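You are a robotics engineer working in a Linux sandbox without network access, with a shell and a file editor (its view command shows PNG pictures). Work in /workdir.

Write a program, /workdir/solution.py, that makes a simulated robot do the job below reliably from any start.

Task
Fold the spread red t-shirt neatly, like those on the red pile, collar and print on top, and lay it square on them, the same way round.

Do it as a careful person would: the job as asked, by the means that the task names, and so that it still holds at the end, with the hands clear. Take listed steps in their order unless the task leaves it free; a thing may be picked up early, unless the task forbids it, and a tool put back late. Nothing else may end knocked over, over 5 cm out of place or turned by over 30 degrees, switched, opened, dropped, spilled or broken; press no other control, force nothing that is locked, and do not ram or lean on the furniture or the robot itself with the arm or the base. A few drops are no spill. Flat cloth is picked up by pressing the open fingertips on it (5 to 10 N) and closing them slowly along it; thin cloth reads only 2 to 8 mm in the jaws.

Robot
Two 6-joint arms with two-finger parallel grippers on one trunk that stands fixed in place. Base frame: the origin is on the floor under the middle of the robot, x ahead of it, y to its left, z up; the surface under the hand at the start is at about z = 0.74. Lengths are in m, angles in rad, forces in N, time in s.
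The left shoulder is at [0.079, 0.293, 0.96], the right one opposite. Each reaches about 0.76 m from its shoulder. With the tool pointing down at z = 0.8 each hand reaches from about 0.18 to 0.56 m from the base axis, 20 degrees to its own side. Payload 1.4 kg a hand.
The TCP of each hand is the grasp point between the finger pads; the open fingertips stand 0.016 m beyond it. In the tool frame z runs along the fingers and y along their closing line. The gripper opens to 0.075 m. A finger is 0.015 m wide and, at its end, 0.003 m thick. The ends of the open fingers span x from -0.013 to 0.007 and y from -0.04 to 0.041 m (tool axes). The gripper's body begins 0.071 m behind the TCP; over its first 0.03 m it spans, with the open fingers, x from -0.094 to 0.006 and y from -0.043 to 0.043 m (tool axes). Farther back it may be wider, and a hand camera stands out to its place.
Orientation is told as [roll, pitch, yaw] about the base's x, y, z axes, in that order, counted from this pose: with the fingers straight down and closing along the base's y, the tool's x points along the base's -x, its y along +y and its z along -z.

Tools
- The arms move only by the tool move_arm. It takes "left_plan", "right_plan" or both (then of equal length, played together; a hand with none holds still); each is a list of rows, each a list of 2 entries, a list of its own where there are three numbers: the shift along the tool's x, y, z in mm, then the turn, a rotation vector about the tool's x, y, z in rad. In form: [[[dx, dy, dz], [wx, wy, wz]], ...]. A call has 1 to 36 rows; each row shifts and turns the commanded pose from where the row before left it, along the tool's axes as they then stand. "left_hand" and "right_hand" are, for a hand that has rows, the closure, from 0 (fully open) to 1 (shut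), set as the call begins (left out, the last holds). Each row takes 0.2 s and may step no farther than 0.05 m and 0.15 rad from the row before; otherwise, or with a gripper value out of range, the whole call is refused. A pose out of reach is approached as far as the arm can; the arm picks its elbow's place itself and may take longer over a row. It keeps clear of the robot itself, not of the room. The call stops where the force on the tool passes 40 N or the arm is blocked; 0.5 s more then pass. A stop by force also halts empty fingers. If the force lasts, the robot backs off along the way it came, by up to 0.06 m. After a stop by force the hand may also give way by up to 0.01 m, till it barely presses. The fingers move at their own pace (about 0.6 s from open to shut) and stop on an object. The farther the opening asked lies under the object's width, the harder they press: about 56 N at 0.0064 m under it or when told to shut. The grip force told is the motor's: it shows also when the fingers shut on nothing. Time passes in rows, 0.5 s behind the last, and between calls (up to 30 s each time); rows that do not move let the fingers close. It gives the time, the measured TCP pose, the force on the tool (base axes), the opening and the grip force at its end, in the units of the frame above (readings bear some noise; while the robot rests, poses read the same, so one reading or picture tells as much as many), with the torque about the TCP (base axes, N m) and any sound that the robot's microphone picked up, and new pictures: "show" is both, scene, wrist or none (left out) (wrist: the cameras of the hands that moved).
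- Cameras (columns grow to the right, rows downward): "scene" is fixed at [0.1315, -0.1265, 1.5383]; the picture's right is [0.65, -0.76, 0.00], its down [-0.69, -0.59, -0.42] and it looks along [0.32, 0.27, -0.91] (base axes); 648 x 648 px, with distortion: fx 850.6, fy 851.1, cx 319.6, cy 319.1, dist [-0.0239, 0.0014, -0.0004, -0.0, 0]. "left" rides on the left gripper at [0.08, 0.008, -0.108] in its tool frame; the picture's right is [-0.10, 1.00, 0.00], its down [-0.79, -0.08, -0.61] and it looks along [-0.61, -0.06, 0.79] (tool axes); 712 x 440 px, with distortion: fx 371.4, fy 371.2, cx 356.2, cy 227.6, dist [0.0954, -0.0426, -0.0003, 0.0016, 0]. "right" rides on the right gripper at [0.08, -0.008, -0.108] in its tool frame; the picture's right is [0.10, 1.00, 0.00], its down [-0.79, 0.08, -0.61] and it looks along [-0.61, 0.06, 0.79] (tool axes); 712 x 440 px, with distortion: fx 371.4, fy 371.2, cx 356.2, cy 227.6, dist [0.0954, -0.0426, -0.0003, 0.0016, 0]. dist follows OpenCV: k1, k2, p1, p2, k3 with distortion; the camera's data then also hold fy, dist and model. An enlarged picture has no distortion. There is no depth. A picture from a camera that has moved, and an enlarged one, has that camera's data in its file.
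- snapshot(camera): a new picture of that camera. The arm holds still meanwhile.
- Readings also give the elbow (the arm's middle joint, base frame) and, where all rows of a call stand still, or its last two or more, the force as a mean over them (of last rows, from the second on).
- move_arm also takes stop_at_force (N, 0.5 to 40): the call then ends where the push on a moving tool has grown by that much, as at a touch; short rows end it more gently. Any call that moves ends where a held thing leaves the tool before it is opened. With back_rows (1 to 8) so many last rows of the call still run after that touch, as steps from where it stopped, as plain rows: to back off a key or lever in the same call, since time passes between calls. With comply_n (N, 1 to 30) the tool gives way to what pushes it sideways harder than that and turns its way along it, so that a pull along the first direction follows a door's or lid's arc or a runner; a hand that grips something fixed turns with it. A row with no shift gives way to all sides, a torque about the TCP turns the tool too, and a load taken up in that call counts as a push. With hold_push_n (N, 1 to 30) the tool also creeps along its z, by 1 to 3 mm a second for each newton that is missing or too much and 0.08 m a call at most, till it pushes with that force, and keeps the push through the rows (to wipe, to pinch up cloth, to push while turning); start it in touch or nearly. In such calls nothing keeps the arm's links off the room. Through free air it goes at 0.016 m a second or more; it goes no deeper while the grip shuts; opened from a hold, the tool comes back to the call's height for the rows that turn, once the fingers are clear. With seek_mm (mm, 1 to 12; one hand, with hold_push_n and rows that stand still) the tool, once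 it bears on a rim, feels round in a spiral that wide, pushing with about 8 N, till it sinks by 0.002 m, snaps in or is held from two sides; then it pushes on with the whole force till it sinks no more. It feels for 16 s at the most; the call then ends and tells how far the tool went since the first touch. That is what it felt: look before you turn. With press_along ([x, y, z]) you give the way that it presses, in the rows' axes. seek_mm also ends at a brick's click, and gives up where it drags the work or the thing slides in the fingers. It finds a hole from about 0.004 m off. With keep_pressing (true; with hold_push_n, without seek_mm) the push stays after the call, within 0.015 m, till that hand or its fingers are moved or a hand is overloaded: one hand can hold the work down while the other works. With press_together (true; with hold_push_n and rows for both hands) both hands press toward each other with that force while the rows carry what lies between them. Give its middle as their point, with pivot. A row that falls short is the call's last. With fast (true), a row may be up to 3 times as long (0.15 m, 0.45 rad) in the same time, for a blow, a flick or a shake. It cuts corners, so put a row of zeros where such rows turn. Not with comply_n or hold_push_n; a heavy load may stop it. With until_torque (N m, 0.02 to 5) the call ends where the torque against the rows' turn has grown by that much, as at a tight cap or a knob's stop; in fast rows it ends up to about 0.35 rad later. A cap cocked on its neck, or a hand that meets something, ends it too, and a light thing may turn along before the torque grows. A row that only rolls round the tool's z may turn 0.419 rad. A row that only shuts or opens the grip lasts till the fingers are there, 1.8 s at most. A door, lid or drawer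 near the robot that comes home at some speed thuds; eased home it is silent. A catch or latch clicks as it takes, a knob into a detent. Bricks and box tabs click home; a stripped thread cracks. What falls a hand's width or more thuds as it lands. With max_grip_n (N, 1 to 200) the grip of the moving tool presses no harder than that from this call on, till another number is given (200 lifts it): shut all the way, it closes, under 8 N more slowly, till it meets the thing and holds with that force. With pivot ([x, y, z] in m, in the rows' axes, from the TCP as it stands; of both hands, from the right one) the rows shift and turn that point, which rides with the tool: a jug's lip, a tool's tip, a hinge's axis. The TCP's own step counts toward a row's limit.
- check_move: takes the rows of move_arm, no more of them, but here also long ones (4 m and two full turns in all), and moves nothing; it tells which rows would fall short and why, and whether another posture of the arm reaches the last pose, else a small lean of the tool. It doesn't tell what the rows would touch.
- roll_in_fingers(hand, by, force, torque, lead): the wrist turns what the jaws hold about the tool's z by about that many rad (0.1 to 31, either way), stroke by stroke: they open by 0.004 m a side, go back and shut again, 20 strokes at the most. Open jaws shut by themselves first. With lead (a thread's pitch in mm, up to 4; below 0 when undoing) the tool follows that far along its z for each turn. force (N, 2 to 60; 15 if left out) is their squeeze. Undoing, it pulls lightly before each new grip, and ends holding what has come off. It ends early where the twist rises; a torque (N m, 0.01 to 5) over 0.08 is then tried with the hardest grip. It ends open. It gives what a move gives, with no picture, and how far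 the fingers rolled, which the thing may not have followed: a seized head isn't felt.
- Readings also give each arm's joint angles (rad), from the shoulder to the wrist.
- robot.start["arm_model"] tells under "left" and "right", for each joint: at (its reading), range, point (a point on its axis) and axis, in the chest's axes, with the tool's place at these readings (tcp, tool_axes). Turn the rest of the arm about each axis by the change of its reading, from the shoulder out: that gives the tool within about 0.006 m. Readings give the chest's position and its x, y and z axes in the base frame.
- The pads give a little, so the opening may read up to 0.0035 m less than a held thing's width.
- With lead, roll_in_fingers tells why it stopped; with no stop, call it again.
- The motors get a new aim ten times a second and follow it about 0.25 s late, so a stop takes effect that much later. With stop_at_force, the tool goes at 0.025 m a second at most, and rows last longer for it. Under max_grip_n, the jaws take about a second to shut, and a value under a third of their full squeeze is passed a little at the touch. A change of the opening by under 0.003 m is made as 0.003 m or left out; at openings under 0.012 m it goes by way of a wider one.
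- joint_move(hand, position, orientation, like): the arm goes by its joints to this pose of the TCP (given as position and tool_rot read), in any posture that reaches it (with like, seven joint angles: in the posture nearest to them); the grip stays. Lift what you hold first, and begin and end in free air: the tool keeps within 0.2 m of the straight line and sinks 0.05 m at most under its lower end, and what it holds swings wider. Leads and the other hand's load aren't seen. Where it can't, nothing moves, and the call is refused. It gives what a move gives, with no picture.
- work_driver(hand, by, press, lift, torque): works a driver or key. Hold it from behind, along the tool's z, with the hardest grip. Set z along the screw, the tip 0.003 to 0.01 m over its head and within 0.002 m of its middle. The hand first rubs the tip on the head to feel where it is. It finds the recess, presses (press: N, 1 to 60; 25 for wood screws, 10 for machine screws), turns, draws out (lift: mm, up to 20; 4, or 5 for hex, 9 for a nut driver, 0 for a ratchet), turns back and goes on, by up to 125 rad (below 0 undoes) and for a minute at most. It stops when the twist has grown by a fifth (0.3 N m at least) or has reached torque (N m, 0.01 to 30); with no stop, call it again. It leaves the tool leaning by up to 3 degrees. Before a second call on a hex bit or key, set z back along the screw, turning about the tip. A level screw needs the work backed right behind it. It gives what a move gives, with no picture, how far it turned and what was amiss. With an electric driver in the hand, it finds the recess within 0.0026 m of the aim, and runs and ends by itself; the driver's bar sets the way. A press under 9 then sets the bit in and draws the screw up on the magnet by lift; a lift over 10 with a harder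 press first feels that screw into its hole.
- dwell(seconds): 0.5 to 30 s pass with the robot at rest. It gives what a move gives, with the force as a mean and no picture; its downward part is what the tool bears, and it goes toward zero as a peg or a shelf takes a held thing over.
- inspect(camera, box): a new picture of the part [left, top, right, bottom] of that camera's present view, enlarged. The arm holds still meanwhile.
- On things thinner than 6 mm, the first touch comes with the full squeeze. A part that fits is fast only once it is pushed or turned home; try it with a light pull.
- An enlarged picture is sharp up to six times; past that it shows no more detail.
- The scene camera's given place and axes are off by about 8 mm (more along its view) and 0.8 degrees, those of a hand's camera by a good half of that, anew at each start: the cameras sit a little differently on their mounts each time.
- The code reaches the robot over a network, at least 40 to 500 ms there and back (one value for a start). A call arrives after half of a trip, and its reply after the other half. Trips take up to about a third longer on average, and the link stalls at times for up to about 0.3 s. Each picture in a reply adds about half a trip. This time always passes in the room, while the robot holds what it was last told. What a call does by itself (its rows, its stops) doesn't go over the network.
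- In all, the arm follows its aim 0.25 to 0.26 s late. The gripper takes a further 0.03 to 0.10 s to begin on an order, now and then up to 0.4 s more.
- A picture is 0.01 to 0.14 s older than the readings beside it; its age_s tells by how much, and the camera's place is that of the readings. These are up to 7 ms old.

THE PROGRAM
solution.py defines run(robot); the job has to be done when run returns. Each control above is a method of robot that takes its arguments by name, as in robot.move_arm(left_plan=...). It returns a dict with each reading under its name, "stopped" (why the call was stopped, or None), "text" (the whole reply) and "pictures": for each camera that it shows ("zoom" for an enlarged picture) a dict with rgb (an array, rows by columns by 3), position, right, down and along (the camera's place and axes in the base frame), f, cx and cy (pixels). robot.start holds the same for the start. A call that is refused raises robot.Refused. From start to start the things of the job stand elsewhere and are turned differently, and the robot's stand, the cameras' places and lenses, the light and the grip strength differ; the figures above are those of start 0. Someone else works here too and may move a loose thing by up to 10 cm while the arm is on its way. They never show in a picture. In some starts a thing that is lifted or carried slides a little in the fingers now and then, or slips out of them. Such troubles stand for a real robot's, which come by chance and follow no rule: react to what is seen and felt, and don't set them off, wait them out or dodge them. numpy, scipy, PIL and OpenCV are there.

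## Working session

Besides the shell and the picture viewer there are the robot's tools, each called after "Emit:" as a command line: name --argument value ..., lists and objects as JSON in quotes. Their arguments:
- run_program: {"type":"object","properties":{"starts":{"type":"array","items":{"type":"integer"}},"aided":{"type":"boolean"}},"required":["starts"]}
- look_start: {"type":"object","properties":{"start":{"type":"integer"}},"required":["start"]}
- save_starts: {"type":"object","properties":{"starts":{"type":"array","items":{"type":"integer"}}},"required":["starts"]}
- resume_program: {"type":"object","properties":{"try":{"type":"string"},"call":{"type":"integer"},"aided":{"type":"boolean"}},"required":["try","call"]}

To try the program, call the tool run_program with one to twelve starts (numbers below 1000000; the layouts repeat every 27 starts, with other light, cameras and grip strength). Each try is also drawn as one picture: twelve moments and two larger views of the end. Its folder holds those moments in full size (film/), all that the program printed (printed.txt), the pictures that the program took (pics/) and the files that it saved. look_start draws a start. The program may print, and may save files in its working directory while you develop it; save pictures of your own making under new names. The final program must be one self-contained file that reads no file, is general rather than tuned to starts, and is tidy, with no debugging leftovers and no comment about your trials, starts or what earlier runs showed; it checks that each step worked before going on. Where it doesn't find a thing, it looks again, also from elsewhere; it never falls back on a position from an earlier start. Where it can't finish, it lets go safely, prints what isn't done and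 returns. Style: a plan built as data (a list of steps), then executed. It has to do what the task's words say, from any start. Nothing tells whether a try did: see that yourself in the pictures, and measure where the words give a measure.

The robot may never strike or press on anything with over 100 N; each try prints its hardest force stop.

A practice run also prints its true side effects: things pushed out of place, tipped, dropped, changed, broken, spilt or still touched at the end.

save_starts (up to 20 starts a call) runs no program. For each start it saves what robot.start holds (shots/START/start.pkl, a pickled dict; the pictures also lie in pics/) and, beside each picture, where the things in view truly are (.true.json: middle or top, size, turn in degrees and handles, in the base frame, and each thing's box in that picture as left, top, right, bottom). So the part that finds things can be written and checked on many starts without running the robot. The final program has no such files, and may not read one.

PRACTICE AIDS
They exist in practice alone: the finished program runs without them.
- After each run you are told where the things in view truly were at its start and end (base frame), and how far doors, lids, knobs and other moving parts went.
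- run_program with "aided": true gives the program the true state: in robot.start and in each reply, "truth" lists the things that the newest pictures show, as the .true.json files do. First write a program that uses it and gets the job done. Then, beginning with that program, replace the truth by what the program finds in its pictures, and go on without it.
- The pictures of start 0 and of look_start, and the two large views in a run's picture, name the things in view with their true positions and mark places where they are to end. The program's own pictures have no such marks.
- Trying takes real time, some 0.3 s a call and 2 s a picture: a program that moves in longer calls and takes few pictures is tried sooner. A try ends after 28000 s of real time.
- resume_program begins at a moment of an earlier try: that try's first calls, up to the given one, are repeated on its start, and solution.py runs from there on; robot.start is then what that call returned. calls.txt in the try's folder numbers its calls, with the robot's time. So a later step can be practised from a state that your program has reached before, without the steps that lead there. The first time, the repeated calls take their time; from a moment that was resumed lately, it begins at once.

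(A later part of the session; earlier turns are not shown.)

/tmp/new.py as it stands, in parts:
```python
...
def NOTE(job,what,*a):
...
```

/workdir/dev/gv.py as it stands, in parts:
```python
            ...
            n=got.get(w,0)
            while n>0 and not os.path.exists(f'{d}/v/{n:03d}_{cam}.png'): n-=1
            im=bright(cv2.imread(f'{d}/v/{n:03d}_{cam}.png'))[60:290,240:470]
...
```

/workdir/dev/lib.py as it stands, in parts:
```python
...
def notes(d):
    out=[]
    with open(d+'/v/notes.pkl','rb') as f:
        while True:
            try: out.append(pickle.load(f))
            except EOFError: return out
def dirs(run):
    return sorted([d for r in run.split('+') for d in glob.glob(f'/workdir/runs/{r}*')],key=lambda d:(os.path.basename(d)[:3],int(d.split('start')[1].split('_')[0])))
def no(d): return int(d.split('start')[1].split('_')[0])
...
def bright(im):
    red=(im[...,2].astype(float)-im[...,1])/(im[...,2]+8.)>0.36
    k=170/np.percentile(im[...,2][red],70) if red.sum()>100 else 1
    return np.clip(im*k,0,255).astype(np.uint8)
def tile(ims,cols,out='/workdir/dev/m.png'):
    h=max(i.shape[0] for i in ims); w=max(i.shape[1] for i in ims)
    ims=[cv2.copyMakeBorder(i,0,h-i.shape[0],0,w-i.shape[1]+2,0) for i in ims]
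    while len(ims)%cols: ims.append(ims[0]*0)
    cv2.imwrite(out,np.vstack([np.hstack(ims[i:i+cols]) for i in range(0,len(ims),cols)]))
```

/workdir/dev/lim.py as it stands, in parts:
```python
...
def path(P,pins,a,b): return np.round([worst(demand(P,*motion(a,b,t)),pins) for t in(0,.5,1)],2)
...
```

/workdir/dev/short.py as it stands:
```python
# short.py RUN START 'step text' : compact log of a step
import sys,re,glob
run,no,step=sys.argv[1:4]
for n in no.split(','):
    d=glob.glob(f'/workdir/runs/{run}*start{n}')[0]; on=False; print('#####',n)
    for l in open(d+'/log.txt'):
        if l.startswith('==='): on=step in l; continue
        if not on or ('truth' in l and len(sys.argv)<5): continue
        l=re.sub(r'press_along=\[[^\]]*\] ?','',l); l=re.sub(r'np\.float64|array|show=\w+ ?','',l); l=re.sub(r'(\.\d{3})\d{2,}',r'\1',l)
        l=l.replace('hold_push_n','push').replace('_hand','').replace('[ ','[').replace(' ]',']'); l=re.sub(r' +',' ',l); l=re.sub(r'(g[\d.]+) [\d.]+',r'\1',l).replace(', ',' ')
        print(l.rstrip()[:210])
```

Emit:
run_program --starts '[1122,1123,1124,1125,1126,1127,1128,1129,1130,1131,1132,1133]' --aided true

```text
start 1122: the program ran to its end; ended at 286 s after 111 calls; force stops 0; side effects: none; picture: runs/032_start1122/film.png
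truly, at the start (base frame, m): small red t-shirt middle [0.493, 0.04, 0.742], its own corners (two of the hem, then the upper outer ends) [[0.231, -0.139, 0.742], [0.236, 0.226, 0.743], [0.624, 0.312, 0.743], [0.616, -0.237, 0.743]], the middle of its top edge [0.717, 0.036, 0.742], 100% lying open; folded red t-shirt middle [0.332, -0.461, 0.771], turned -89.0 degrees; folded red t-shirt middle [0.329, -0.458, 0.75], turned -91.0 degrees
truly, at the end (base frame, m): small red t-shirt middle [0.342, -0.459, 0.796], its own corners (two of the hem, then the upper outer ends) [[0.456, -0.422, 0.787], [0.435, -0.521, 0.788], [0.373, -0.423, 0.797], [0.366, -0.51, 0.817]], the middle of its top edge [0.466, -0.462, 0.783], 26% lying open; folded red t-shirt middle [0.356, -0.461, 0.771], turned -90.0 degrees; folded red t-shirt middle [0.353, -0.463, 0.75], turned -92.0 degrees

start 1123: the program ran to its end; ended at 291 s after 115 calls; force stops 0; side effects: none; picture: runs/032_start1123/film.png
truly, at the start (base frame, m): small red t-shirt middle [0.449, 0.035, 0.742], its own corners (two of the hem, then the upper outer ends) [[0.199, -0.161, 0.742], [0.18, 0.203, 0.743], [0.561, 0.316, 0.743], [0.59, -0.232, 0.743]], the middle of its top edge [0.673, 0.047, 0.742], 100% lying open; folded red t-shirt middle [0.332, -0.461, 0.771], turned -89.0 degrees; folded red t-shirt middle [0.329, -0.458, 0.75], turned -91.0 degrees
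truly, at the end (base frame, m): small red t-shirt middle [0.336, -0.462, 0.794], its own corners (two of the hem, then the upper outer ends) [[0.464, -0.403, 0.789], [0.459, -0.516, 0.792], [0.367, -0.397, 0.79], [0.342, -0.506, 0.8]], the middle of its top edge [0.456, -0.476, 0.79], 27% lying open; folded red t-shirt middle [0.356, -0.463, 0.771], turned -91.0 degrees; folded red t-shirt middle [0.351, -0.464, 0.75], turned -92.0 degrees

start 1124: the program ran to its end; ended at 311 s after 118 calls; force stops 0; side effects: none; picture: runs/032_start1124/film.png
truly, at the start (base frame, m): small red t-shirt middle [0.492, 0.136, 0.742], its own corners (two of the hem, then the upper outer ends) [[0.241, -0.058, 0.742], [0.224, 0.306, 0.743], [0.606, 0.417, 0.743], [0.632, -0.132, 0.743]], the middle of its top edge [0.716, 0.147, 0.742], 100% lying open; folded red t-shirt middle [0.333, -0.361, 0.771], turned -89.0 degrees; folded red t-shirt middle [0.33, -0.357, 0.75], turned -91.0 degrees
truly, at the end (base frame, m): small red t-shirt middle [0.324, -0.364, 0.795], its own corners (two of the hem, then the upper outer ends) [[0.45, -0.34, 0.792], [0.435, -0.435, 0.798], [0.356, -0.339, 0.796], [0.348, -0.419, 0.81]], the middle of its top edge [0.44, -0.373, 0.794], 26% lying open; folded red t-shirt middle [0.346, -0.363, 0.771], turned -91.0 degrees; folded red t-shirt middle [0.342, -0.365, 0.75], turned -93.0 degrees

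start 1125: the program ran to its end; ended at 288 s after 117 calls; force stops 0; side effects: none; picture: runs/032_start1125/film.png
truly, at the start (base frame, m): small red t-shirt middle [0.497, 0.03, 0.742], its own corners (two of the hem, then the upper outer ends) [[0.27, -0.191, 0.742], [0.211, 0.169, 0.743], [0.578, 0.321, 0.743], [0.666, -0.22, 0.743]], the middle of its top edge [0.718, 0.066, 0.742], 100% lying open; folded red t-shirt middle [0.332, -0.461, 0.771], turned -89.0 degrees; folded red t-shirt middle [0.329, -0.458, 0.75], turned -91.0 degrees
truly, at the end (base frame, m): small red t-shirt middle [0.327, -0.457, 0.793], its own corners (two of the hem, then the upper outer ends) [[0.447, -0.414, 0.791], [0.451, -0.495, 0.796], [0.383, -0.433, 0.786], [0.355, -0.512, 0.798]], the middle of its top edge [0.444, -0.457, 0.793], 26% lying open; folded red t-shirt middle [0.344, -0.46, 0.771], turned -90.0 degrees; folded red t-shirt middle [0.342, -0.461, 0.75], turned -92.0 degrees

start 1126: the program ran to its end; ended at 344 s after 137 calls; force stops 0; side effects: none; picture: runs/032_start1126/film.png
truly, at the start (base frame, m): small red t-shirt middle [0.462, 0.013, 0.742], its own corners (two of the hem, then the upper outer ends) [[0.178, -0.128, 0.742], [0.233, 0.233, 0.743], [0.629, 0.266, 0.743], [0.546, -0.277, 0.743]], the middle of its top edge [0.683, -0.02, 0.742], 100% lying open; folded red t-shirt middle [0.332, -0.461, 0.771], turned -89.0 degrees; folded red t-shirt middle [0.329, -0.458, 0.75], turned -91.0 degrees
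truly, at the end (base frame, m): small red t-shirt middle [0.323, -0.458, 0.797], its own corners (two of the hem, then the upper outer ends) [[0.441, -0.397, 0.786], [0.439, -0.509, 0.788], [0.37, -0.416, 0.808], [0.344, -0.497, 0.808]], the middle of its top edge [0.434, -0.441, 0.789], 25% lying open; folded red t-shirt middle [0.34, -0.462, 0.771], turned -90.0 degrees; folded red t-shirt middle [0.336, -0.464, 0.75], turned -92.0 degrees

start 1127: the program ran to its end; ended at 287 s after 118 calls; force stops 0; side effects: none; picture: runs/032_start1127/film.png
truly, at the start (base frame, m): small red t-shirt middle [0.491, 0.088, 0.742], its own corners (two of the hem, then the upper outer ends) [[0.25, -0.118, 0.742], [0.215, 0.245, 0.743], [0.592, 0.373, 0.743], [0.643, -0.174, 0.743]], the middle of its top edge [0.714, 0.109, 0.742], 100% lying open; folded red t-shirt middle [0.382, -0.411, 0.771], turned -89.0 degrees; folded red t-shirt middle [0.379, -0.408, 0.75], turned -91.0 degrees
truly, at the end (base frame, m): small red t-shirt middle [0.38, -0.408, 0.795], its own corners (two of the hem, then the upper outer ends) [[0.5, -0.344, 0.792], [0.487, -0.463, 0.784], [0.412, -0.355, 0.791], [0.407, -0.453, 0.801]], the middle of its top edge [0.497, -0.41, 0.791], 26% lying open; folded red t-shirt middle [0.392, -0.409, 0.771], turned -90.0 degrees; folded red t-shirt middle [0.388, -0.412, 0.75], turned -92.0 degrees

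start 1128: the program ran to its end; ended at 325 s after 125 calls; force stops 0; side effects: none; picture: runs/032_start1128/film.png
truly, at the start (base frame, m): small red t-shirt middle [0.464, -0.013, 0.742], its own corners (two of the hem, then the upper outer ends) [[0.21, -0.203, 0.742], [0.199, 0.162, 0.743], [0.583, 0.265, 0.743], [0.599, -0.284, 0.743]], the middle of its top edge [0.688, -0.006, 0.742], 100% lying open; folded red t-shirt middle [0.332, -0.461, 0.771], turned -89.0 degrees; folded red t-shirt middle [0.329, -0.458, 0.75], turned -91.0 degrees
truly, at the end (base frame, m): small red t-shirt middle [0.336, -0.455, 0.795], its own corners (two of the hem, then the upper outer ends) [[0.465, -0.393, 0.791], [0.449, -0.509, 0.786], [0.372, -0.415, 0.79], [0.376, -0.498, 0.808]], the middle of its top edge [0.452, -0.449, 0.79], 26% lying open; folded red t-shirt middle [0.352, -0.462, 0.771], turned -90.0 degrees; folded red t-shirt middle [0.349, -0.462, 0.75], turned -92.0 degrees

start 1129: the program ran to its end; ended at 298 s after 119 calls; force stops 0; side effects: none; picture: runs/032_start1129/film.png
truly, at the start (base frame, m): small red t-shirt middle [0.46, -0.077, 0.742], its own corners (two of the hem, then the upper outer ends) [[0.165, -0.196, 0.742], [0.248, 0.159, 0.743], [0.646, 0.161, 0.743], [0.521, -0.373, 0.743]], the middle of its top edge [0.678, -0.128, 0.742], 100% lying open; folded red t-shirt middle [0.333, -0.561, 0.771], turned -89.0 degrees; folded red t-shirt middle [0.33, -0.557, 0.75], turned -91.0 degrees
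truly, at the end (base frame, m): small red t-shirt middle [0.333, -0.552, 0.794], its own corners (two of the hem, then the upper outer ends) [[0.46, -0.465, 0.789], [0.443, -0.614, 0.786], [0.376, -0.514, 0.789], [0.356, -0.59, 0.804]], the middle of its top edge [0.45, -0.56, 0.784], 28% lying open; folded red t-shirt middle [0.342, -0.554, 0.771], turned -88.0 degrees; folded red t-shirt middle [0.34, -0.552, 0.75], turned -91.0 degrees

start 1130: the program ran to its end; ended at 281 s after 110 calls; force stops 0; side effects: none; picture: runs/032_start1130/film.png
truly, at the start (base frame, m): small red t-shirt middle [0.485, 0.035, 0.742], its own corners (two of the hem, then the upper outer ends) [[0.217, -0.134, 0.742], [0.235, 0.23, 0.743], [0.625, 0.303, 0.743], [0.598, -0.245, 0.743]], the middle of its top edge [0.709, 0.024, 0.742], 100% lying open; folded red t-shirt middle [0.332, -0.461, 0.771], turned -89.0 degrees; folded red t-shirt middle [0.329, -0.458, 0.75], turned -91.0 degrees
truly, at the end (base frame, m): small red t-shirt middle [0.338, -0.464, 0.795], its own corners (two of the hem, then the upper outer ends) [[0.467, -0.441, 0.79], [0.454, -0.518, 0.789], [0.394, -0.437, 0.791], [0.361, -0.515, 0.806]], the middle of its top edge [0.455, -0.461, 0.794], 27% lying open; folded red t-shirt middle [0.352, -0.46, 0.771], turned -90.0 degrees; folded red t-shirt middle [0.348, -0.462, 0.75], turned -92.0 degrees

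start 1131: the program ran to its end; ended at 325 s after 124 calls; force stops 0; side effects: none; picture: runs/032_start1131/film.png
truly, at the start (base frame, m): small red t-shirt middle [0.529, -0.121, 0.742], its own corners (two of the hem, then the upper outer ends) [[0.284, -0.323, 0.742], [0.256, 0.041, 0.743], [0.634, 0.163, 0.743], [0.677, -0.384, 0.743]], the middle of its top edge [0.752, -0.103, 0.742], 100% lying open; folded red t-shirt middle [0.382, -0.561, 0.771], turned -89.0 degrees; folded red t-shirt middle [0.379, -0.558, 0.75], turned -91.0 degrees
truly, at the end (base frame, m): small red t-shirt middle [0.393, -0.555, 0.795], its own corners (two of the hem, then the upper outer ends) [[0.52, -0.506, 0.79], [0.507, -0.608, 0.786], [0.427, -0.498, 0.794], [0.407, -0.599, 0.803]], the middle of its top edge [0.51, -0.558, 0.789], 26% lying open; folded red t-shirt middle [0.405, -0.558, 0.771], turned -91.0 degrees; folded red t-shirt middle [0.401, -0.561, 0.75], turned -93.0 degrees

start 1132: the program ran to its end; ended at 417 s after 145 calls; force stops 0; side effects: none; picture: runs/032_start1132/film.png
truly, at the start (base frame, m): small red t-shirt middle [0.488, -0.076, 0.742], its own corners (two of the hem, then the upper outer ends) [[0.233, -0.265, 0.742], [0.223, 0.099, 0.743], [0.607, 0.202, 0.743], [0.622, -0.347, 0.743]], the middle of its top edge [0.712, -0.07, 0.742], 100% lying open; folded red t-shirt middle [0.332, -0.561, 0.771], turned -89.0 degrees; folded red t-shirt middle [0.329, -0.558, 0.75], turned -91.0 degrees
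truly, at the end (base frame, m): small red t-shirt middle [0.331, -0.555, 0.794], its own corners (two of the hem, then the upper outer ends) [[0.463, -0.503, 0.788], [0.431, -0.554, 0.783], [0.385, -0.55, 0.8], [0.355, -0.6, 0.813]], the middle of its top edge [0.441, -0.567, 0.796], 27% lying open; folded red t-shirt middle [0.334, -0.557, 0.75], turned -91.0 degrees

start 1133: the program ran to its end; ended at 324 s after 117 calls; force stops 0; side effects: none; picture: runs/032_start1133/film.png
truly, at the start (base frame, m): small red t-shirt middle [0.463, 0.093, 0.742], its own corners (two of the hem, then the upper outer ends) [[0.197, -0.081, 0.742], [0.21, 0.283, 0.743], [0.599, 0.363, 0.743], [0.581, -0.186, 0.743]], the middle of its top edge [0.687, 0.085, 0.742], 100% lying open; folded red t-shirt middle [0.332, -0.411, 0.771], turned -89.0 degrees; folded red t-shirt middle [0.329, -0.408, 0.75], turned -91.0 degrees
truly, at the end (base frame, m): small red t-shirt middle [0.342, -0.411, 0.795], its own corners (two of the hem, then the upper outer ends) [[0.48, -0.379, 0.781], [0.457, -0.47, 0.785], [0.383, -0.354, 0.795], [0.354, -0.453, 0.809]], the middle of its top edge [0.458, -0.418, 0.794], 26% lying open; folded red t-shirt middle [0.347, -0.406, 0.771], turned -89.0 degrees; folded red t-shirt middle [0.343, -0.407, 0.75], turned -91.0 degrees
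```

```bash
cd /workdir/dev && grep -l -E "Could|Not done" ../runs/032*/printed.txt; grep -c setback ../runs/032*/log.txt | tr '\n' ' '; BARE=1 python3 stage.py 032 'lay the shirt' laid last 4 0.001 -0.17,0.17,-0.165,0.165; cp m.png m1.png; BARE=1 python3 stage.py 032 'fold the hem' look last 6 0.0015 -0.16,0.17,-0.16,0.16; cp m.png m2.png; python3 dstat.py 032 | grep laid; python3 kstat.py 032 | tail -20
```

```text
../runs/032_start1122/log.txt:0 ../runs/032_start1123/log.txt:0 ../runs/032_start1124/log.txt:0 ../runs/032_start1125/log.txt:0 ../runs/032_start1126/log.txt:0 ../runs/032_start1127/log.txt:0 ../runs/032_start1128/log.txt:0 ../runs/032_start1129/log.txt:0 ../runs/032_start1130/log.txt:0 ../runs/032_start1131/log.txt:0 ../runs/032_start1132/log.txt:0 ../runs/032_start1133/log.txt:0       laid neck [110, 1] mid [-14, 2] corners [[-122, -93], [99, -98], [101, 101], [-121, 89]] top 0.825 est [-10, -2]
      laid neck [101, -13] mid [-20, 0] corners [[-126, -87], [99, -96], [97, 102], [-121, 95]] top 0.813 est [-12, -1]
      laid neck [95, -9] mid [-22, -2] corners [[76, -107], [104, 96], [-114, 101], [-133, -88]] top 0.819 est [-9, -1]
      laid neck [100, 3] mid [-17, 3] corners [[-125, -91], [85, -107], [97, 111], [-120, 94]] top 0.814 est [-11, -1]
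      laid neck [94, 22] mid [-18, 4] corners [[-114, -94], [104, -79], [75, 112], [-126, 86]] top 0.824 est [-10, 2]
      laid neck [105, 0] mid [-11, 1] corners [[-122, -86], [95, -100], [107, 102], [-116, 94]] top 0.816 est [-10, 4]
      laid neck [99, 14] mid [-16, 7] corners [[-116, -92], [96, -87], [107, 116], [-116, 101]] top 0.818 est [-10, 3]
      laid neck [107, -8] mid [-9, 3] corners [[89, -99], [112, 113], [-111, 104], [-119, -86]] top 0.823 est [-9, -6]
      laid neck [103, 0] mid [-14, -5] corners [[-119, -93], [86, -109], [118, 80], [-116, 94]] top 0.818 est [-10, 0]
      laid neck [104, 3] mid [-13, 4] corners [[-114, -93], [102, -90], [110, 92], [-113, 93]] top 0.817 est [-8, -1]
      laid neck [104, -13] mid [-5, 0] corners [[66, -127], [117, 113], [-105, 99], [-114, -82]] top 0.823 est [-6, 2]
      laid neck [112, -11] mid [-5, -4] corners [[97, -103], [132, 80], [-101, 95], [-117, -91]] top 0.819 est [-7, -7]
start lead(mm) | hover-frame packet flare, truth neck across in packet frame at look / pinched | final: neck-mid across, crease angle, hem corner sep, hem mid | pile yaw true/est
1122 lead   nan | neck-crease across   0.6   3.0 turn   2.2 | final   6.1 crease   0.5 nearmid  -1.0 hem sep  100 hem mid  -4.2 | yaw   1.0  -0.8
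1123 lead   nan | neck-crease across  11.9  17.4 turn   0.2 | final -10.9 crease  -0.0 nearmid   1.7 hem sep  114 hem mid   6.2 | yaw   0.0  -1.5
1124 lead   nan | neck-crease across  -0.6   1.7 turn   1.3 | final  -7.0 crease  -3.5 nearmid   2.6 hem sep   95 hem mid -21.3 | yaw   0.0  -2.2
1125 lead   nan | neck-crease across  -5.1  -5.0 turn   0.5 | final   6.9 crease  -0.2 nearmid  -0.2 hem sep   81 hem mid   8.5 | yaw   0.0  -1.4
1126 lead   nan | neck-crease across -13.9  -2.4 turn   0.3 | final  29.8 crease   4.8 nearmid  -7.9 hem sep  112 hem mid  17.9 | yaw   0.0  -1.0
1127 lead   nan | neck-crease across   0.8   1.3 turn   1.3 | final  -2.1 crease  -1.4 nearmid  -1.2 hem sep  119 hem mid   4.4 | yaw   1.0  -0.5
1128 lead   nan | neck-crease across  -1.9  -2.3 turn  -0.2 | final  15.8 crease   1.7 nearmid  -1.3 hem sep  116 hem mid  13.0 | yaw   0.0  -1.7
1129 lead   nan | neck-crease across   8.8  15.2 turn  -0.8 | final -16.1 crease  -2.2 nearmid  14.9 hem sep  148 hem mid   2.9 | yaw   1.0  -0.2
1130 lead   nan | neck-crease across  -8.4  -1.3 turn   1.1 | final   2.3 crease  -0.2 nearmid  -0.7 hem sep   77 hem mid -16.2 | yaw   0.0  -0.7
1131 lead   nan | neck-crease across   0.4   4.3 turn   1.7 | final   5.5 crease   0.4 nearmid  -0.3 hem sep  102 hem mid   7.6 | yaw   0.0  -0.7
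1132 lead   nan | neck-crease across   2.0  -0.6 turn   1.4 | final -18.0 crease  -1.9 nearmid   5.2 hem sep   51 hem mid  20.6 | yaw   0.0  -0.9
1133 lead   nan | neck-crease across   9.0   6.4 turn   1.3 | final -10.6 crease  -4.3 nearmid   7.4 hem sep   91 hem mid -16.0 | yaw   2.0  -0.6
```

View /workdir/dev/m1.png

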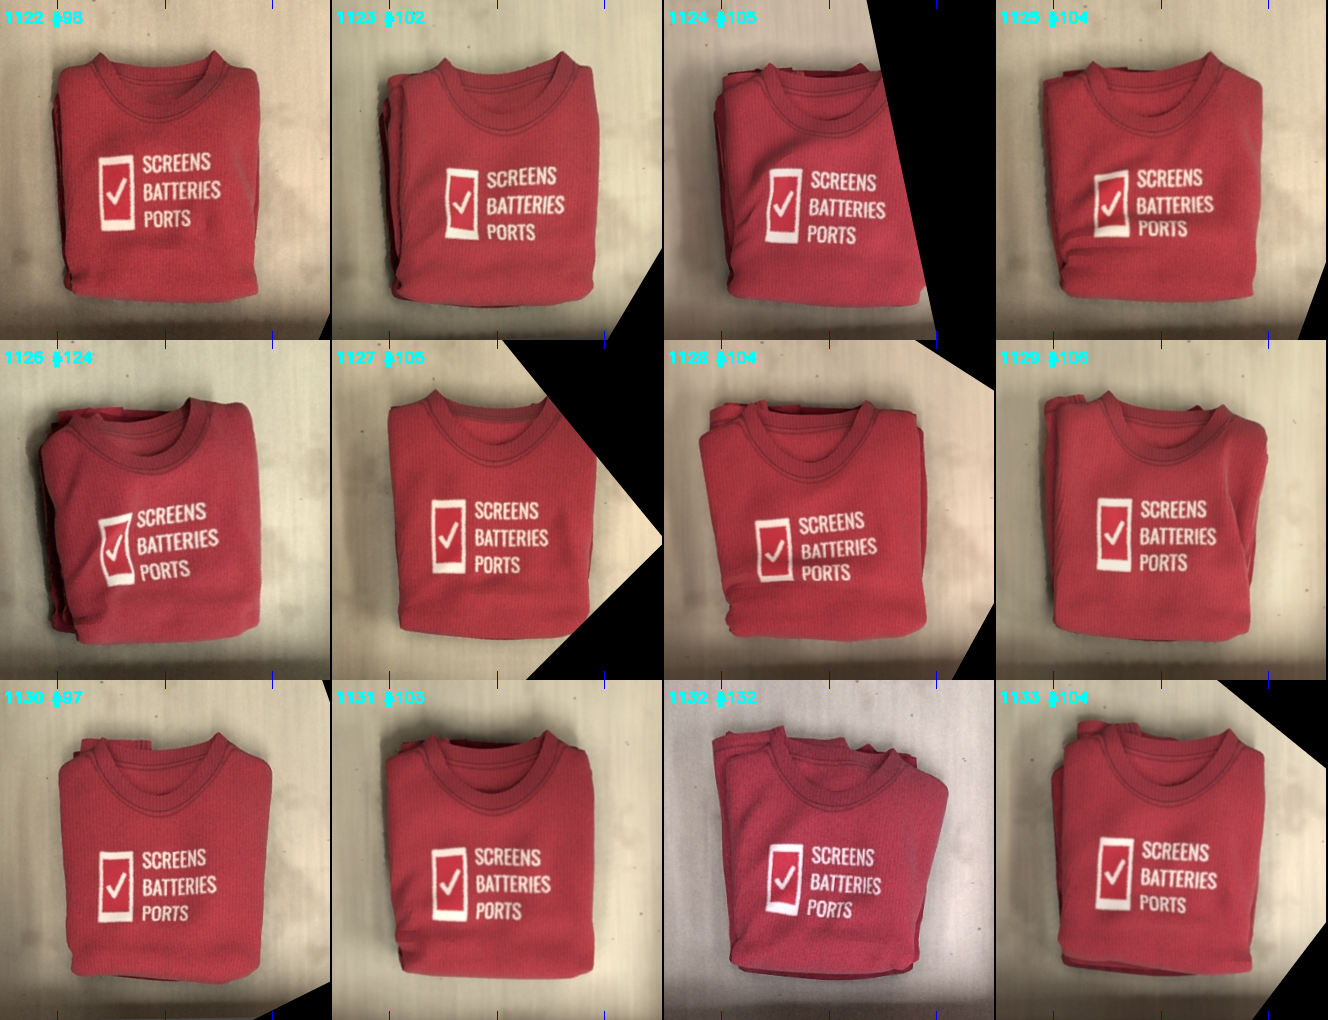

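View /workdir/dev/m2.png

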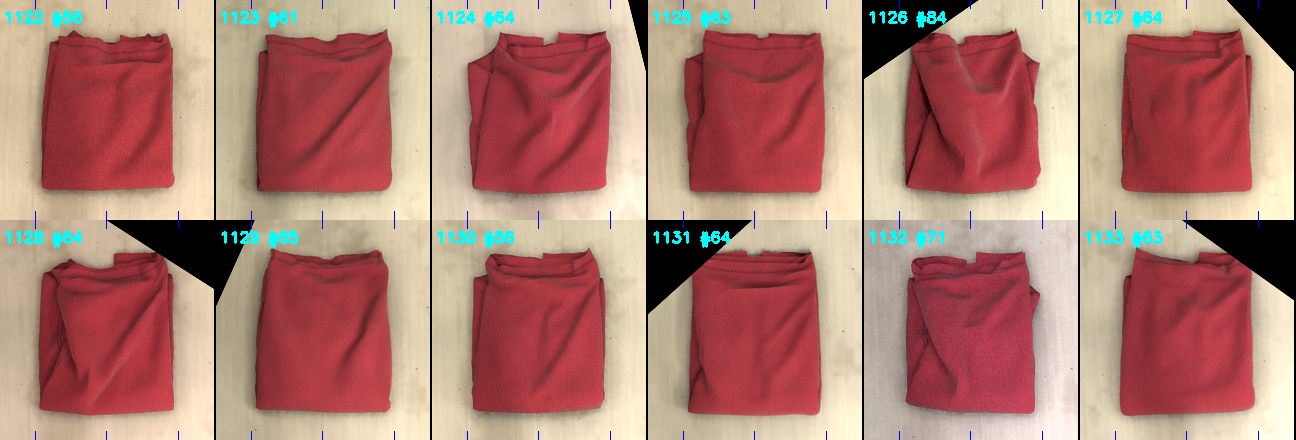

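```bash
cd /workdir/dev && BARE=1 python3 stage.py 032 'fold the left' look last 6 0.0015 -0.03,0.53,-0.16,0.17; python3 short.py 032 1126,1128,1122 'fold the hem'
```

```text
##### 1126
#51 [131.1] n=12 left=0.47 right=0.47 l [0.289 0.078 0.763] a[-1.62 0.17 0.44] F[1 1 2] g0.0396 | r [0.279 -0.083 0.762] a[1.53 -0.17 0.44] F[1 0 1] g0.0398
 * approached 0.0 shirt [0.279 0.001 -0.048 0.097 0.101 0.101 0.097]
 * hover {'left': ([-0. 0.]) 'right': ([-0.001 -0.001])} shirt [0.279 0.001 -0.048 0.097 0.101 0.101 0.097]
#52 [132.4] n=1 l [0.289 0.079 0.755] a[-1.62 0.17 0.45] F[0 0 2] g0.0396 | r [0.279 -0.082 0.754] a[1.53 -0.17 0.44] F[0 1 2] g0.0398
#53 [135.1] n=10 push=6 l [0.29 0.079 0.745] a[-1.62 0.17 0.45] F[-3 2 9] g0.0398 | r [0.281 -0.082 0.746] a[1.52 -0.17 0.45] F[-2 -2 9] g0.0398
#54 [136.6] n=4 push=6 l [0.29 0.079 0.745] a[-1.62 0.17 0.45] F[-2 1 10] g0.0398 | r [0.281 -0.082 0.746] a[1.52 -0.17 0.45] F[-2 -2 8] g0.0398
#55 [138.4] n=5 push=6 l [0.293 0.076 0.744] a[-1.62 -0.06 0.46] F[-4 3 8] g0.0395 | r [0.285 -0.079 0.746] a[1.52 0.06 0.46] F[-3 -2 8] g0.0396
#56 [139.9] n=4 push=6 l [0.294 0.073 0.743] a[-1.62 0.02 0.47] F[0 1 9] g0.0396 | r [0.288 -0.075 0.743] a[1.53 -0.06 0.47] F[-1 -1 9] g0.0396
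 * level {'left': ([0.9  0.277 0.385]) 'right': ([2.27  -0.253 -0.313])} shirt [0.279 0.001 -0.048 0.097 0.101 0.101 0.097]
#57 [142.0] n=4 push=6 left=1.0 right=1.0 l [0.299 0.07 0.743] a[-1.62 0.04 0.48] F[0 2 9] g0.002 | r [0.294 -0.072 0.745] a[1.52 -0.08 0.49] F[-1 -1 10] g0.0032
 * pinched {'left': ([0.014 0.068]) 'right': ([0.017 -0.074])} {'left': ([0.029 0.072]) 'right': ([0.03  -0.076])} shirt [0.282 0.003 -0.054 0.097 0.101 0.101 0.097]
#58 [143.8] n=4 left=0.6 right=0.6 l [0.3 0.069 0.744] a[-1.61 0.07 0.49] F[4 1 2] g0.0299 | r [0.297 -0.071 0.746] a[1.51 -0.13 0.5] F[3 -2 5] g0.0302
#59 [145.2] n=3 l [0.292 0.069 0.827] a[-1.62 0.06 0.49] F[0 0 -2] g0.03 | r [0.291 -0.07 0.828] a[1.51 -0.12 0.5] F[1 1 -1] g0.0302
#60 [147.7] n=9 l [0.327 0.44 0.946] a[-1.1 -0.01 -0.01] F[-3 -2 -2] g0.03 | r [0.33 -0.439 0.945] a[1.11 0.01 -0. ] F[-4 2 -1] g0.0302
 * found 0.9071 shirt [0.282 0.003 -0.054 0.097 0.101 0.101 0.097]
 * look 0.0 shirt [0.281 0.001 -0.048 0.095 0.103 0.099 0.099]
#61 [151.4] n=12 left=0.41 right=0.47 l [0.289 0.077 0.764] a[-1.62 0.15 0.45] F[-1 0 2] g0.0439 | r [0.281 -0.078 0.763] a[1.53 -0.16 0.44] F[0 0 3] g0.0402
 * approached 0.0 shirt [0.281 0.001 -0.048 0.095 0.103 0.099 0.099]
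 * hover {'left': ([0. -0.]) 'right': ([-0. 0.])} shirt [0.281 0.001 -0.048 0.095 0.103 0.099 0.099]
#62 [152.8] n=1 l [0.29 0.077 0.754] a[-1.62 0.15 0.45] F[0 -1 2] g0.0439 | r [0.283 -0.079 0.754] a[1.52 -0.17 0.44] F[1 1 -1] g0.0402
#63 [155.5] n=10 push=6 l [0.292 0.076 0.745] a[-1.61 0.15 0.45] F[-2 2 8] g0.0439 | r [0.286 -0.08 0.746] a[1.52 -0.17 0.45] F[-4 -3 10] g0.0403
#64 [157.0] n=4 push=6 l [0.292 0.076 0.745] a[-1.61 0.15 0.45] F[-2 2 10] g0.0439 | r [0.286 -0.08 0.746] a[1.52 -0.17 0.45] F[-3 -2 9] g0.0403
#65 [158.7] n=5 push=6 l [0.295 0.075 0.744] a[-1.61 -0.05 0.46] F[-3 2 7] g0.0439 | r [0.289 -0.078 0.745] a[1.52 0.06 0.46] F[-3 -2 9] g0.04
#66 [160.2] n=4 push=6 l [0.296 0.073 0.742] a[-1.61 0.04 0.47] F[0 1 9] g0.0439 | r [0.29 -0.076 0.743] a[1.52 -0.05 0.46] F[0 0 8] g0.0402
 * level {'left': ([0.991 0.365 -0.319]) 'right': ([1.053 0.459 -0.391])} shirt [0.281 0.001 -0.048 0.095 0.103 0.099 0.099]
#67 [162.3] n=4 push=6 left=1.0 right=1.0 l [0.3 0.07 0.743] a[-1.61 0.06 0.48] F[-2 2 9] g0.002 | r [0.294 -0.073 0.744] a[1.52 -0.06 0.47] F[-2 -2 10] g0.0025
 * pinched {'left': ([0.015 0.07]) 'right': ([0.015 -0.073])} {'left': ([0.033 0.072]) 'right': ([0.032 -0.076])} shirt [0.282 0.001 -0.046 0.095 0.103 0.099 0.099]
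#68 [164.2] n=4 left=0.6 right=0.6 l [0.303 0.07 0.744] a[-1.6 0.11 0.49] F[4 1 2] g0.0298 | r [0.295 -0.072 0.745] a[1.51 -0.1 0.48] F[2 -1 3] g0.0294
#69 [165.5] n=3 l [0.296 0.07 0.827] a[-1.6 0.09 0.49] F[0 0 -2] g0.03 | r [0.289 -0.072 0.829] a[1.51 -0.1 0.49] F[-2 -1 -2] g0.0295
#70 [168.0] n=9 l [0.33 0.438 0.945] a[-1.11 -0.01 -0.01] F[-2 -1 -2] g0.03 | r [0.331 -0.439 0.943] a[1.11 0.01 -0.01] F[-3 1 -2] g0.0295
 * found 0.9107 shirt [0.282 0.001 -0.046 0.095 0.103 0.099 0.099]
 * look 0.0 shirt [0.279 -0.002 -0.036 0.091 0.106 0.097 0.101]
#71 [171.7] n=12 left=0.36 right=0.47 l [0.286 0.069 0.764] a[-1.61 0.14 0.44] F[1 1 3] g0.048 | r [0.281 -0.079 0.766] a[1.54 -0.17 0.45] F[0 -1 1] g0.0395
 * approached 0.0 shirt [0.279 -0.002 -0.036 0.091 0.106 0.097 0.101]
 * hover {'left': ([0. 0.]) 'right': ([0.  0.005])} shirt [0.279 -0.002 -0.036 0.091 0.106 0.097 0.101]
#72 [173.0] n=1 l [0.287 0.07 0.755] a[-1.61 0.14 0.44] F[0 0 2] g0.048 | r [0.282 -0.076 0.755] a[1.53 -0.17 0.45] F[-1 -2 2] g0.0395
#73 [175.7] n=10 push=6 l [0.288 0.07 0.745] a[-1.61 0.14 0.45] F[-2 2 9] g0.048 | r [0.284 -0.076 0.746] a[1.53 -0.16 0.45] F[-4 -4 9] g0.0396
#74 [177.2] n=4 push=6 l [0.288 0.07 0.745] a[-1.61 0.14 0.45] F[-2 2 9] g0.048 | r [0.284 -0.076 0.746] a[1.53 -0.16 0.45] F[-3 -3 10] g0.0396
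#75 [178.9] n=5 push=6 l [0.291 0.068 0.745] a[-1.6 -0.05 0.46] F[-2 1 8] g0.0478 | r [0.288 -0.073 0.745] a[1.53 0.05 0.45] F[-3 -1 7] g0.0394
#76 [180.4] n=4 push=6 l [0.291 0.065 0.743] a[-1.6 0.06 0.47] F[1 1 9] g0.048 | r [0.29 -0.069 0.743] a[1.53 -0.06 0.47] F[0 -2 10] g0.0395
 * level {'left': ([1.354 1.487 -0.099]) 'right': ([0.889 0.718 -0.932])} shirt [0.279 -0.002 -0.036 0.091 0.106 0.097 0.101]
#77 [182.7] n=4 push=6 left=1.0 right=1.0 l [0.293 0.063 0.743] a[-1.6 0.08 0.48] F[-2 2 10] g0.0025 | r [0.293 -0.066 0.744] a[1.53 -0.08 0.48] F[-1 -2 9] g0.0027
 * pinched {'left': ([0.008 0.064]) 'right': ([0.013 -0.066])} {'left': ([0.03  0.067]) 'right': ([0.03  -0.072])} shirt [0.282 -0. -0.043 0.091 0.106 0.097 0.101]
#78 [184.2] n=2 l [0.294 0.062 0.775] a[-1.6 0.08 0.49] F[0 0 -2] g0.0025 | r [0.295 -0.065 0.776] a[1.52 -0.09 0.49] F[1 0 -3] g0.0026
#79 [188.1] n=15 l [0.38 0.074 0.955] a[-1.61 -0. 0.48] F[-5 2 -3] g0.0025 | r [0.376 -0.07 0.955] a[1.53 -0.01 0.49] F[0 1 -1] g0.0026
 * lifted shirt [0.1 0.014 -0.041 0.091 0.106 0.097 0.101]
#80 [191.6] n=11 l [0.55 0.069 0.794] a[-1.61 0.2 0.49] F[-6 2 0] g0.0025 | r [0.543 -0.072 0.794] a[1.52 -0.19 0.49] F[-6 -1 0] g0.0026
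 * over shirt [0.102 0.021 -0.039 0.091 0.106 0.097 0.101]
#81 [193.5] n=4 l [0.585 0.077 0.77] a[-1.6 0.23 0.5] F[0 0 1] g0.0025 | r [0.578 -0.064 0.771] a[1.53 -0.2 0.49] F[-9 -3 0] g0.0026
#82 [195.2] n=4 left=0.6 right=0.6 l [0.609 0.075 0.778] a[-1.59 0.32 0.52] F[-6 1 1] g0.0306 | r [0.6 -0.065 0.776] a[1.52 -0.24 0.5] F[-9 -2 1] g0.0296
#83 [196.5] n=3 l [0.616 0.076 0.863] a[-1.56 0.4 0.54] F[6 -3 0] g0.0306 | r [0.608 -0.065 0.863] a[1.5 -0.32 0.54] F[6 2 0] g0.0296
#84 [199.5] n=11 l [0.331 0.441 0.95] a[-1.1 0. 0.] F[-1 0 -2] g0.0306 | r [0.328 -0.441 0.95] a[1.1 0. -0.] F[2 -1 0] g0.0296
 * found 0.9136 shirt [0.486 0.006 -0.039 0.245 0.205 0. ]
 * look 0.0 shirt [0.481 0.007 -0.056 0.229 0.193 -0.013]
##### 1128
#51 [132.8] n=12 left=0.47 right=0.47 l [0.287 0.077 0.764] a[-1.61 0.17 0.45] F[1 0 2] g0.0398 | r [0.28 -0.076 0.762] a[1.54 -0.17 0.45] F[0 0 2] g0.0405
 * approached 0.0 shirt [0.279 -0.002 -0.039 0.099 0.104 0.092 0.106]
 * hover {'left': ([0. -0.]) 'right': ([-0.003 0. ])} shirt [0.279 -0.002 -0.039 0.099 0.104 0.092 0.106]
#52 [134.2] n=1 l [0.289 0.078 0.754] a[-1.61 0.17 0.45] F[-2 1 2] g0.0398 | r [0.28 -0.075 0.755] a[1.54 -0.18 0.44] F[0 0 2] g0.0405
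#53 [136.9] n=10 push=6 l [0.289 0.079 0.745] a[-1.6 0.17 0.44] F[-3 3 9] g0.0399 | r [0.282 -0.075 0.746] a[1.53 -0.18 0.44] F[-2 -2 8] g0.0405
#54 [138.4] n=4 push=6 l [0.289 0.079 0.745] a[-1.6 0.17 0.44] F[-3 3 10] g0.0399 | r [0.282 -0.075 0.746] a[1.53 -0.18 0.44] F[-2 -2 9] g0.0405
#55 [140.2] n=5 push=6 l [0.292 0.076 0.745] a[-1.61 -0.06 0.45] F[-4 2 8] g0.0398 | r [0.285 -0.073 0.746] a[1.53 0.06 0.45] F[-3 -2 7] g0.0403
#56 [141.7] n=4 push=6 l [0.294 0.073 0.743] a[-1.61 0.04 0.46] F[0 3 8] g0.0398 | r [0.288 -0.07 0.744] a[1.53 -0.04 0.47] F[1 -2 8] g0.0405
 * level {'left': ([1.978 0.282 0.518]) 'right': ([1.701 0.443 0.58])} shirt [0.279 -0.002 -0.039 0.099 0.104 0.092 0.106]
#57 [143.8] n=4 push=6 left=1.0 right=1.0 l [0.299 0.07 0.743] a[-1.6 0.07 0.47] F[0 1 9] g0.0026 | r [0.294 -0.068 0.745] a[1.53 -0.07 0.47] F[0 -1 10] g0.0032
 * pinched {'left': ([0.018 0.07]) 'right': ([0.021 -0.068])} {'left': ([0.032 0.076]) 'right': ([0.034 -0.067])} shirt [0.277 0.001 -0.059 0.099 0.104 0.092 0.106]
#58 [145.2] n=2 l [0.3 0.07 0.774] a[-1.6 0.07 0.47] F[0 0 -2] g0.0026 | r [0.296 -0.067 0.775] a[1.52 -0.08 0.48] F[1 0 -2] g0.0031
#59 [149.1] n=15 l [0.375 0.066 0.955] a[-1.64 0. 0.47] F[-5 2 -2] g0.0024 | r [0.369 -0.085 0.955] a[1.51 -0.01 0.48] F[-3 -1 -1] g0.0031
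 * lifted shirt [0.101 0.004 -0.062 0.099 0.104 0.092 0.106]
#60 [152.7] n=12 l [0.552 0.048 0.794] a[-1.63 0.2 0.47] F[-7 2 1] g0.0024 | r [0.541 -0.103 0.793] a[1.5 -0.19 0.48] F[-8 -2 1] g0.0031
 * over shirt [0.097 -0. -0.063 0.099 0.104 0.092 0.106]
#61 [154.7] n=4 l [0.58 0.043 0.769] a[-1.63 0.22 0.48] F[-6 2 0] g0.0024 | r [0.569 -0.109 0.77] a[1.51 -0.19 0.48] F[-7 -1 1] g0.0031
#62 [156.2] n=4 left=0.6 right=0.6 l [0.603 0.041 0.775] a[-1.62 0.31 0.5] F[1 -1 1] g0.0304 | r [0.591 -0.111 0.776] a[1.51 -0.21 0.48] F[-9 -3 1] g0.0301
#63 [157.6] n=3 l [0.61 0.042 0.862] a[-1.6 0.39 0.53] F[-3 0 -2] g0.0304 | r [0.598 -0.113 0.865] a[1.5 -0.27 0.5] F[2 0 0] g0.0301
#64 [160.6] n=11 l [0.327 0.44 0.952] a[-1.09 0. -0. ] F[0 0 -2] g0.0304 | r [0.332 -0.44 0.949] a[1.09 -0.01 -0. ] F[1 0 0] g0.0301
 * found 0.8332 shirt [0.481 -0.024 -0.063 0.245 0.205 0. ]
 * look 0.0 shirt [0.485 -0.026 -0.034 0.236 0.197 -0.01]
##### 1122
#43 [111.3] n=12 left=0.47 right=0.47 l [0.289 0.078 0.765] a[-1.62 0.17 0.45] F[0 0 2] g0.04 | r [0.282 -0.072 0.766] a[1.52 -0.18 0.44] F[1 0 2] g0.0402
 * approached 0.0 shirt [0.279 0.001 -0.052 0.099 0.103 0.093 0.097]
 * hover {'left': ([0. 0.]) 'right': ([0.001 0. ])} shirt [0.279 0.001 -0.052 0.099 0.103 0.093 0.097]
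#44 [112.8] n=1 l [0.289 0.08 0.755] a[-1.62 0.17 0.45] F[-2 0 2] g0.04 | r [0.282 -0.074 0.755] a[1.52 -0.17 0.45] F[0 -1 1] g0.0402
#45 [115.4] n=10 push=6 l [0.291 0.08 0.744] a[-1.62 0.18 0.46] F[-1 2 9] g0.04 | r [0.284 -0.073 0.748] a[1.52 -0.17 0.45] F[-3 -3 8] g0.0402
#46 [116.9] n=4 push=6 l [0.291 0.08 0.744] a[-1.62 0.18 0.46] F[-2 2 10] g0.04 | r [0.284 -0.073 0.748] a[1.52 -0.17 0.45] F[-2 -2 9] g0.0402
#47 [118.8] n=5 push=6 l [0.294 0.078 0.743] a[-1.62 -0.05 0.47] F[-3 1 8] g0.0398 | r [0.288 -0.07 0.747] a[1.52 0.05 0.47] F[-3 -2 9] g0.04
#48 [120.3] n=4 push=6 l [0.295 0.075 0.74] a[-1.62 0.02 0.48] F[1 2 9] g0.0398 | r [0.291 -0.066 0.745] a[1.53 -0.04 0.48] F[0 -1 7] g0.04
 * level {'left': ([1.378 -0.558 -0.109]) 'right': ([1.759 -0.57  -0.582])} shirt [0.279 0.001 -0.052 0.099 0.103 0.093 0.097]
#49 [122.5] n=4 push=6 left=1.0 right=1.0 l [0.302 0.073 0.741] a[-1.62 0.05 0.48] F[0 2 9] g0.0022 | r [0.298 -0.063 0.746] a[1.52 -0.07 0.49] F[-1 -2 10] g0.0036
 * pinched {'left': ([0.035 0.068]) 'right': ([0.039 -0.068])} {'left': ([0.048 0.075]) 'right': ([0.053 -0.066])} shirt [0.263 0.007 -0.066 0.099 0.103 0.093 0.097]
#50 [124.0] n=2 l [0.304 0.073 0.771] a[-1.62 0.06 0.49] F[0 0 -3] g0.0022 | r [0.3 -0.063 0.775] a[1.52 -0.08 0.5] F[1 1 -1] g0.0036
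#51 [127.8] n=14 l [0.362 0.078 0.955] a[-1.64 0. 0.49] F[-4 2 -2] g0.0022 | r [0.352 -0.074 0.954] a[1.51 -0.01 0.5] F[-3 -1 -2] g0.0036
 * lifted shirt [0.101 0.011 -0.071 0.099 0.103 0.093 0.097]
#52 [131.5] n=12 l [0.553 0.054 0.796] a[-1.64 0.2 0.5] F[-8 2 1] g0.0022 | r [0.541 -0.096 0.794] a[1.49 -0.19 0.5] F[-6 -1 1] g0.0036
 * over shirt [0.102 0.012 -0.072 0.099 0.103 0.093 0.097]
#53 [133.3] n=4 l [0.586 0.051 0.772] a[-1.64 0.3 0.5] F[-8 2 1] g0.0022 | r [0.574 -0.097 0.77] a[1.5 -0.2 0.5] F[-9 -1 0] g0.0036
#54 [134.9] n=4 left=0.6 right=0.6 l [0.61 0.048 0.778] a[-1.62 0.4 0.52] F[-3 1 1] g0.0302 | r [0.597 -0.098 0.777] a[1.5 -0.21 0.5] F[-7 -1 1] g0.0296
#55 [136.3] n=3 l [0.616 0.048 0.866] a[-1.6 0.48 0.54] F[5 -2 -1] g0.0302 | r [0.605 -0.098 0.866] a[1.49 -0.25 0.52] F[9 2 0] g0.0296
#56 [139.2] n=11 l [0.33 0.442 0.949] a[-1.1 0. -0.] F[0 0 -1] g0.0302 | r [0.328 -0.441 0.95] a[1.1 0. -0.] F[3 0 1] g0.0296
 * found 0.9288 shirt [0.485 -0.016 -0.072 0.245 0.205 0. ]
 * look 0.0 shirt [0.487 -0.016 0.017 0.224 0.193 -0.019]
```

View /workdir/dev/m.png

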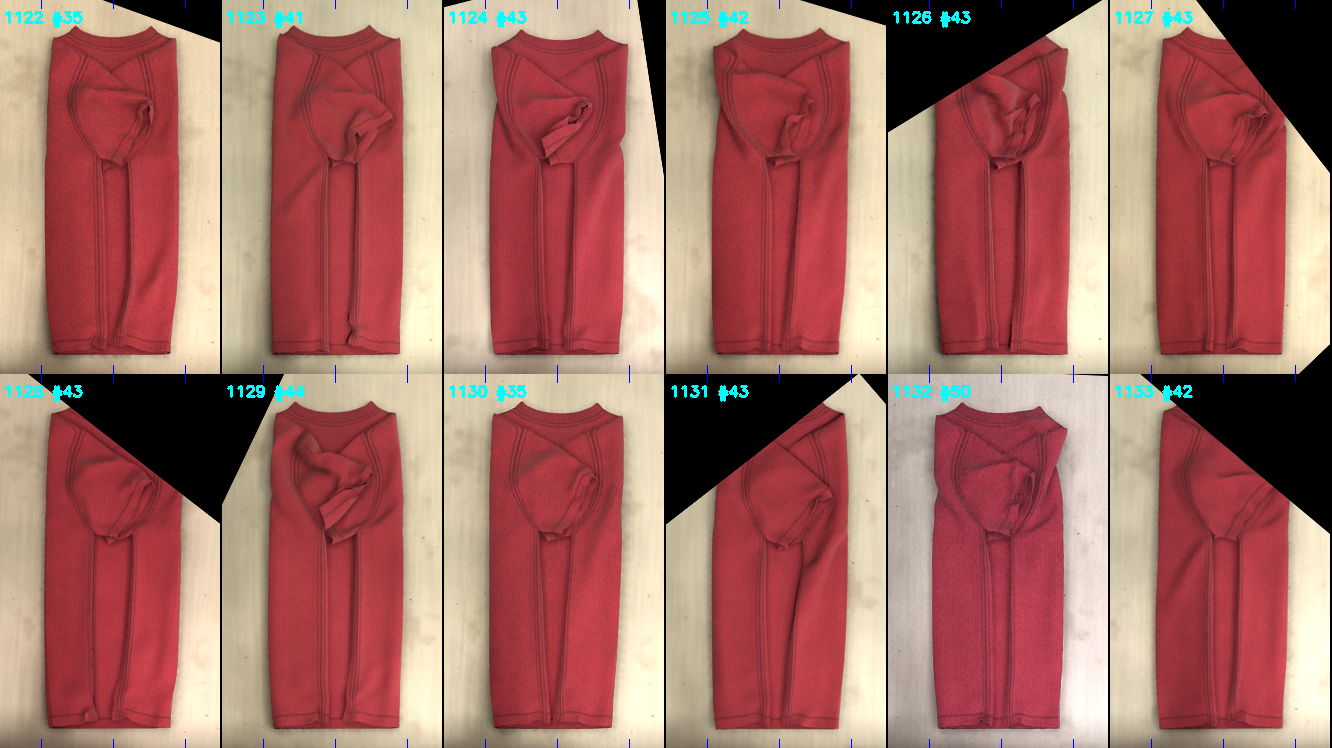

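```bash
cd /workdir/dev; cat > raw.py <<'EOF'
# raw.py RUN 'step' NOTE first|last cams starts scale
from lib import *
run,step,what,which,cams,starts,scale,cols=sys.argv[1:9]; ims=[]
for d in dirs(run):
    if starts!='all' and str(no(d)) not in starts: continue
    cur=None; sel=[]
    for nt in notes(d):
        if nt['what'].startswith('==='): cur=nt['what']
        elif step in cur and nt['what'] in what.split(','): sel.append(nt)
    for w in what.split(','):
      ss=[s for s in sel if s['what']==w]
      for nt in (ss if which=='all' else [ss[0 if which=='first' else -1]]):
        for cam in cams.split(','):
            n=nt['n']
            while not os.path.exists(f'{d}/v/{n:03d}_{cam}.png'): n-=1
            im=bright(cv2.imread(f'{d}/v/{n:03d}_{cam}.png'))
            if len(sys.argv)>9:
                a=[int(x) for x in sys.argv[9].split(',')]; im=im[a[1]:a[3],a[0]:a[2]]
            im=cv2.resize(im,None,fx=float(scale),fy=float(scale),interpolation=cv2.INTER_AREA)
            cv2.putText(im,f'{no(d)} #{n} {w} {cam}',(3,14),0,.45,(255,255,0),1); ims.append(im)
tile(ims,int(cols))
EOF
python3 raw.py 032 'fold the hem' pinched,lifted,over last scene 1122,1124,1128,1133 0.62 3
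```

```text
(no output)
```

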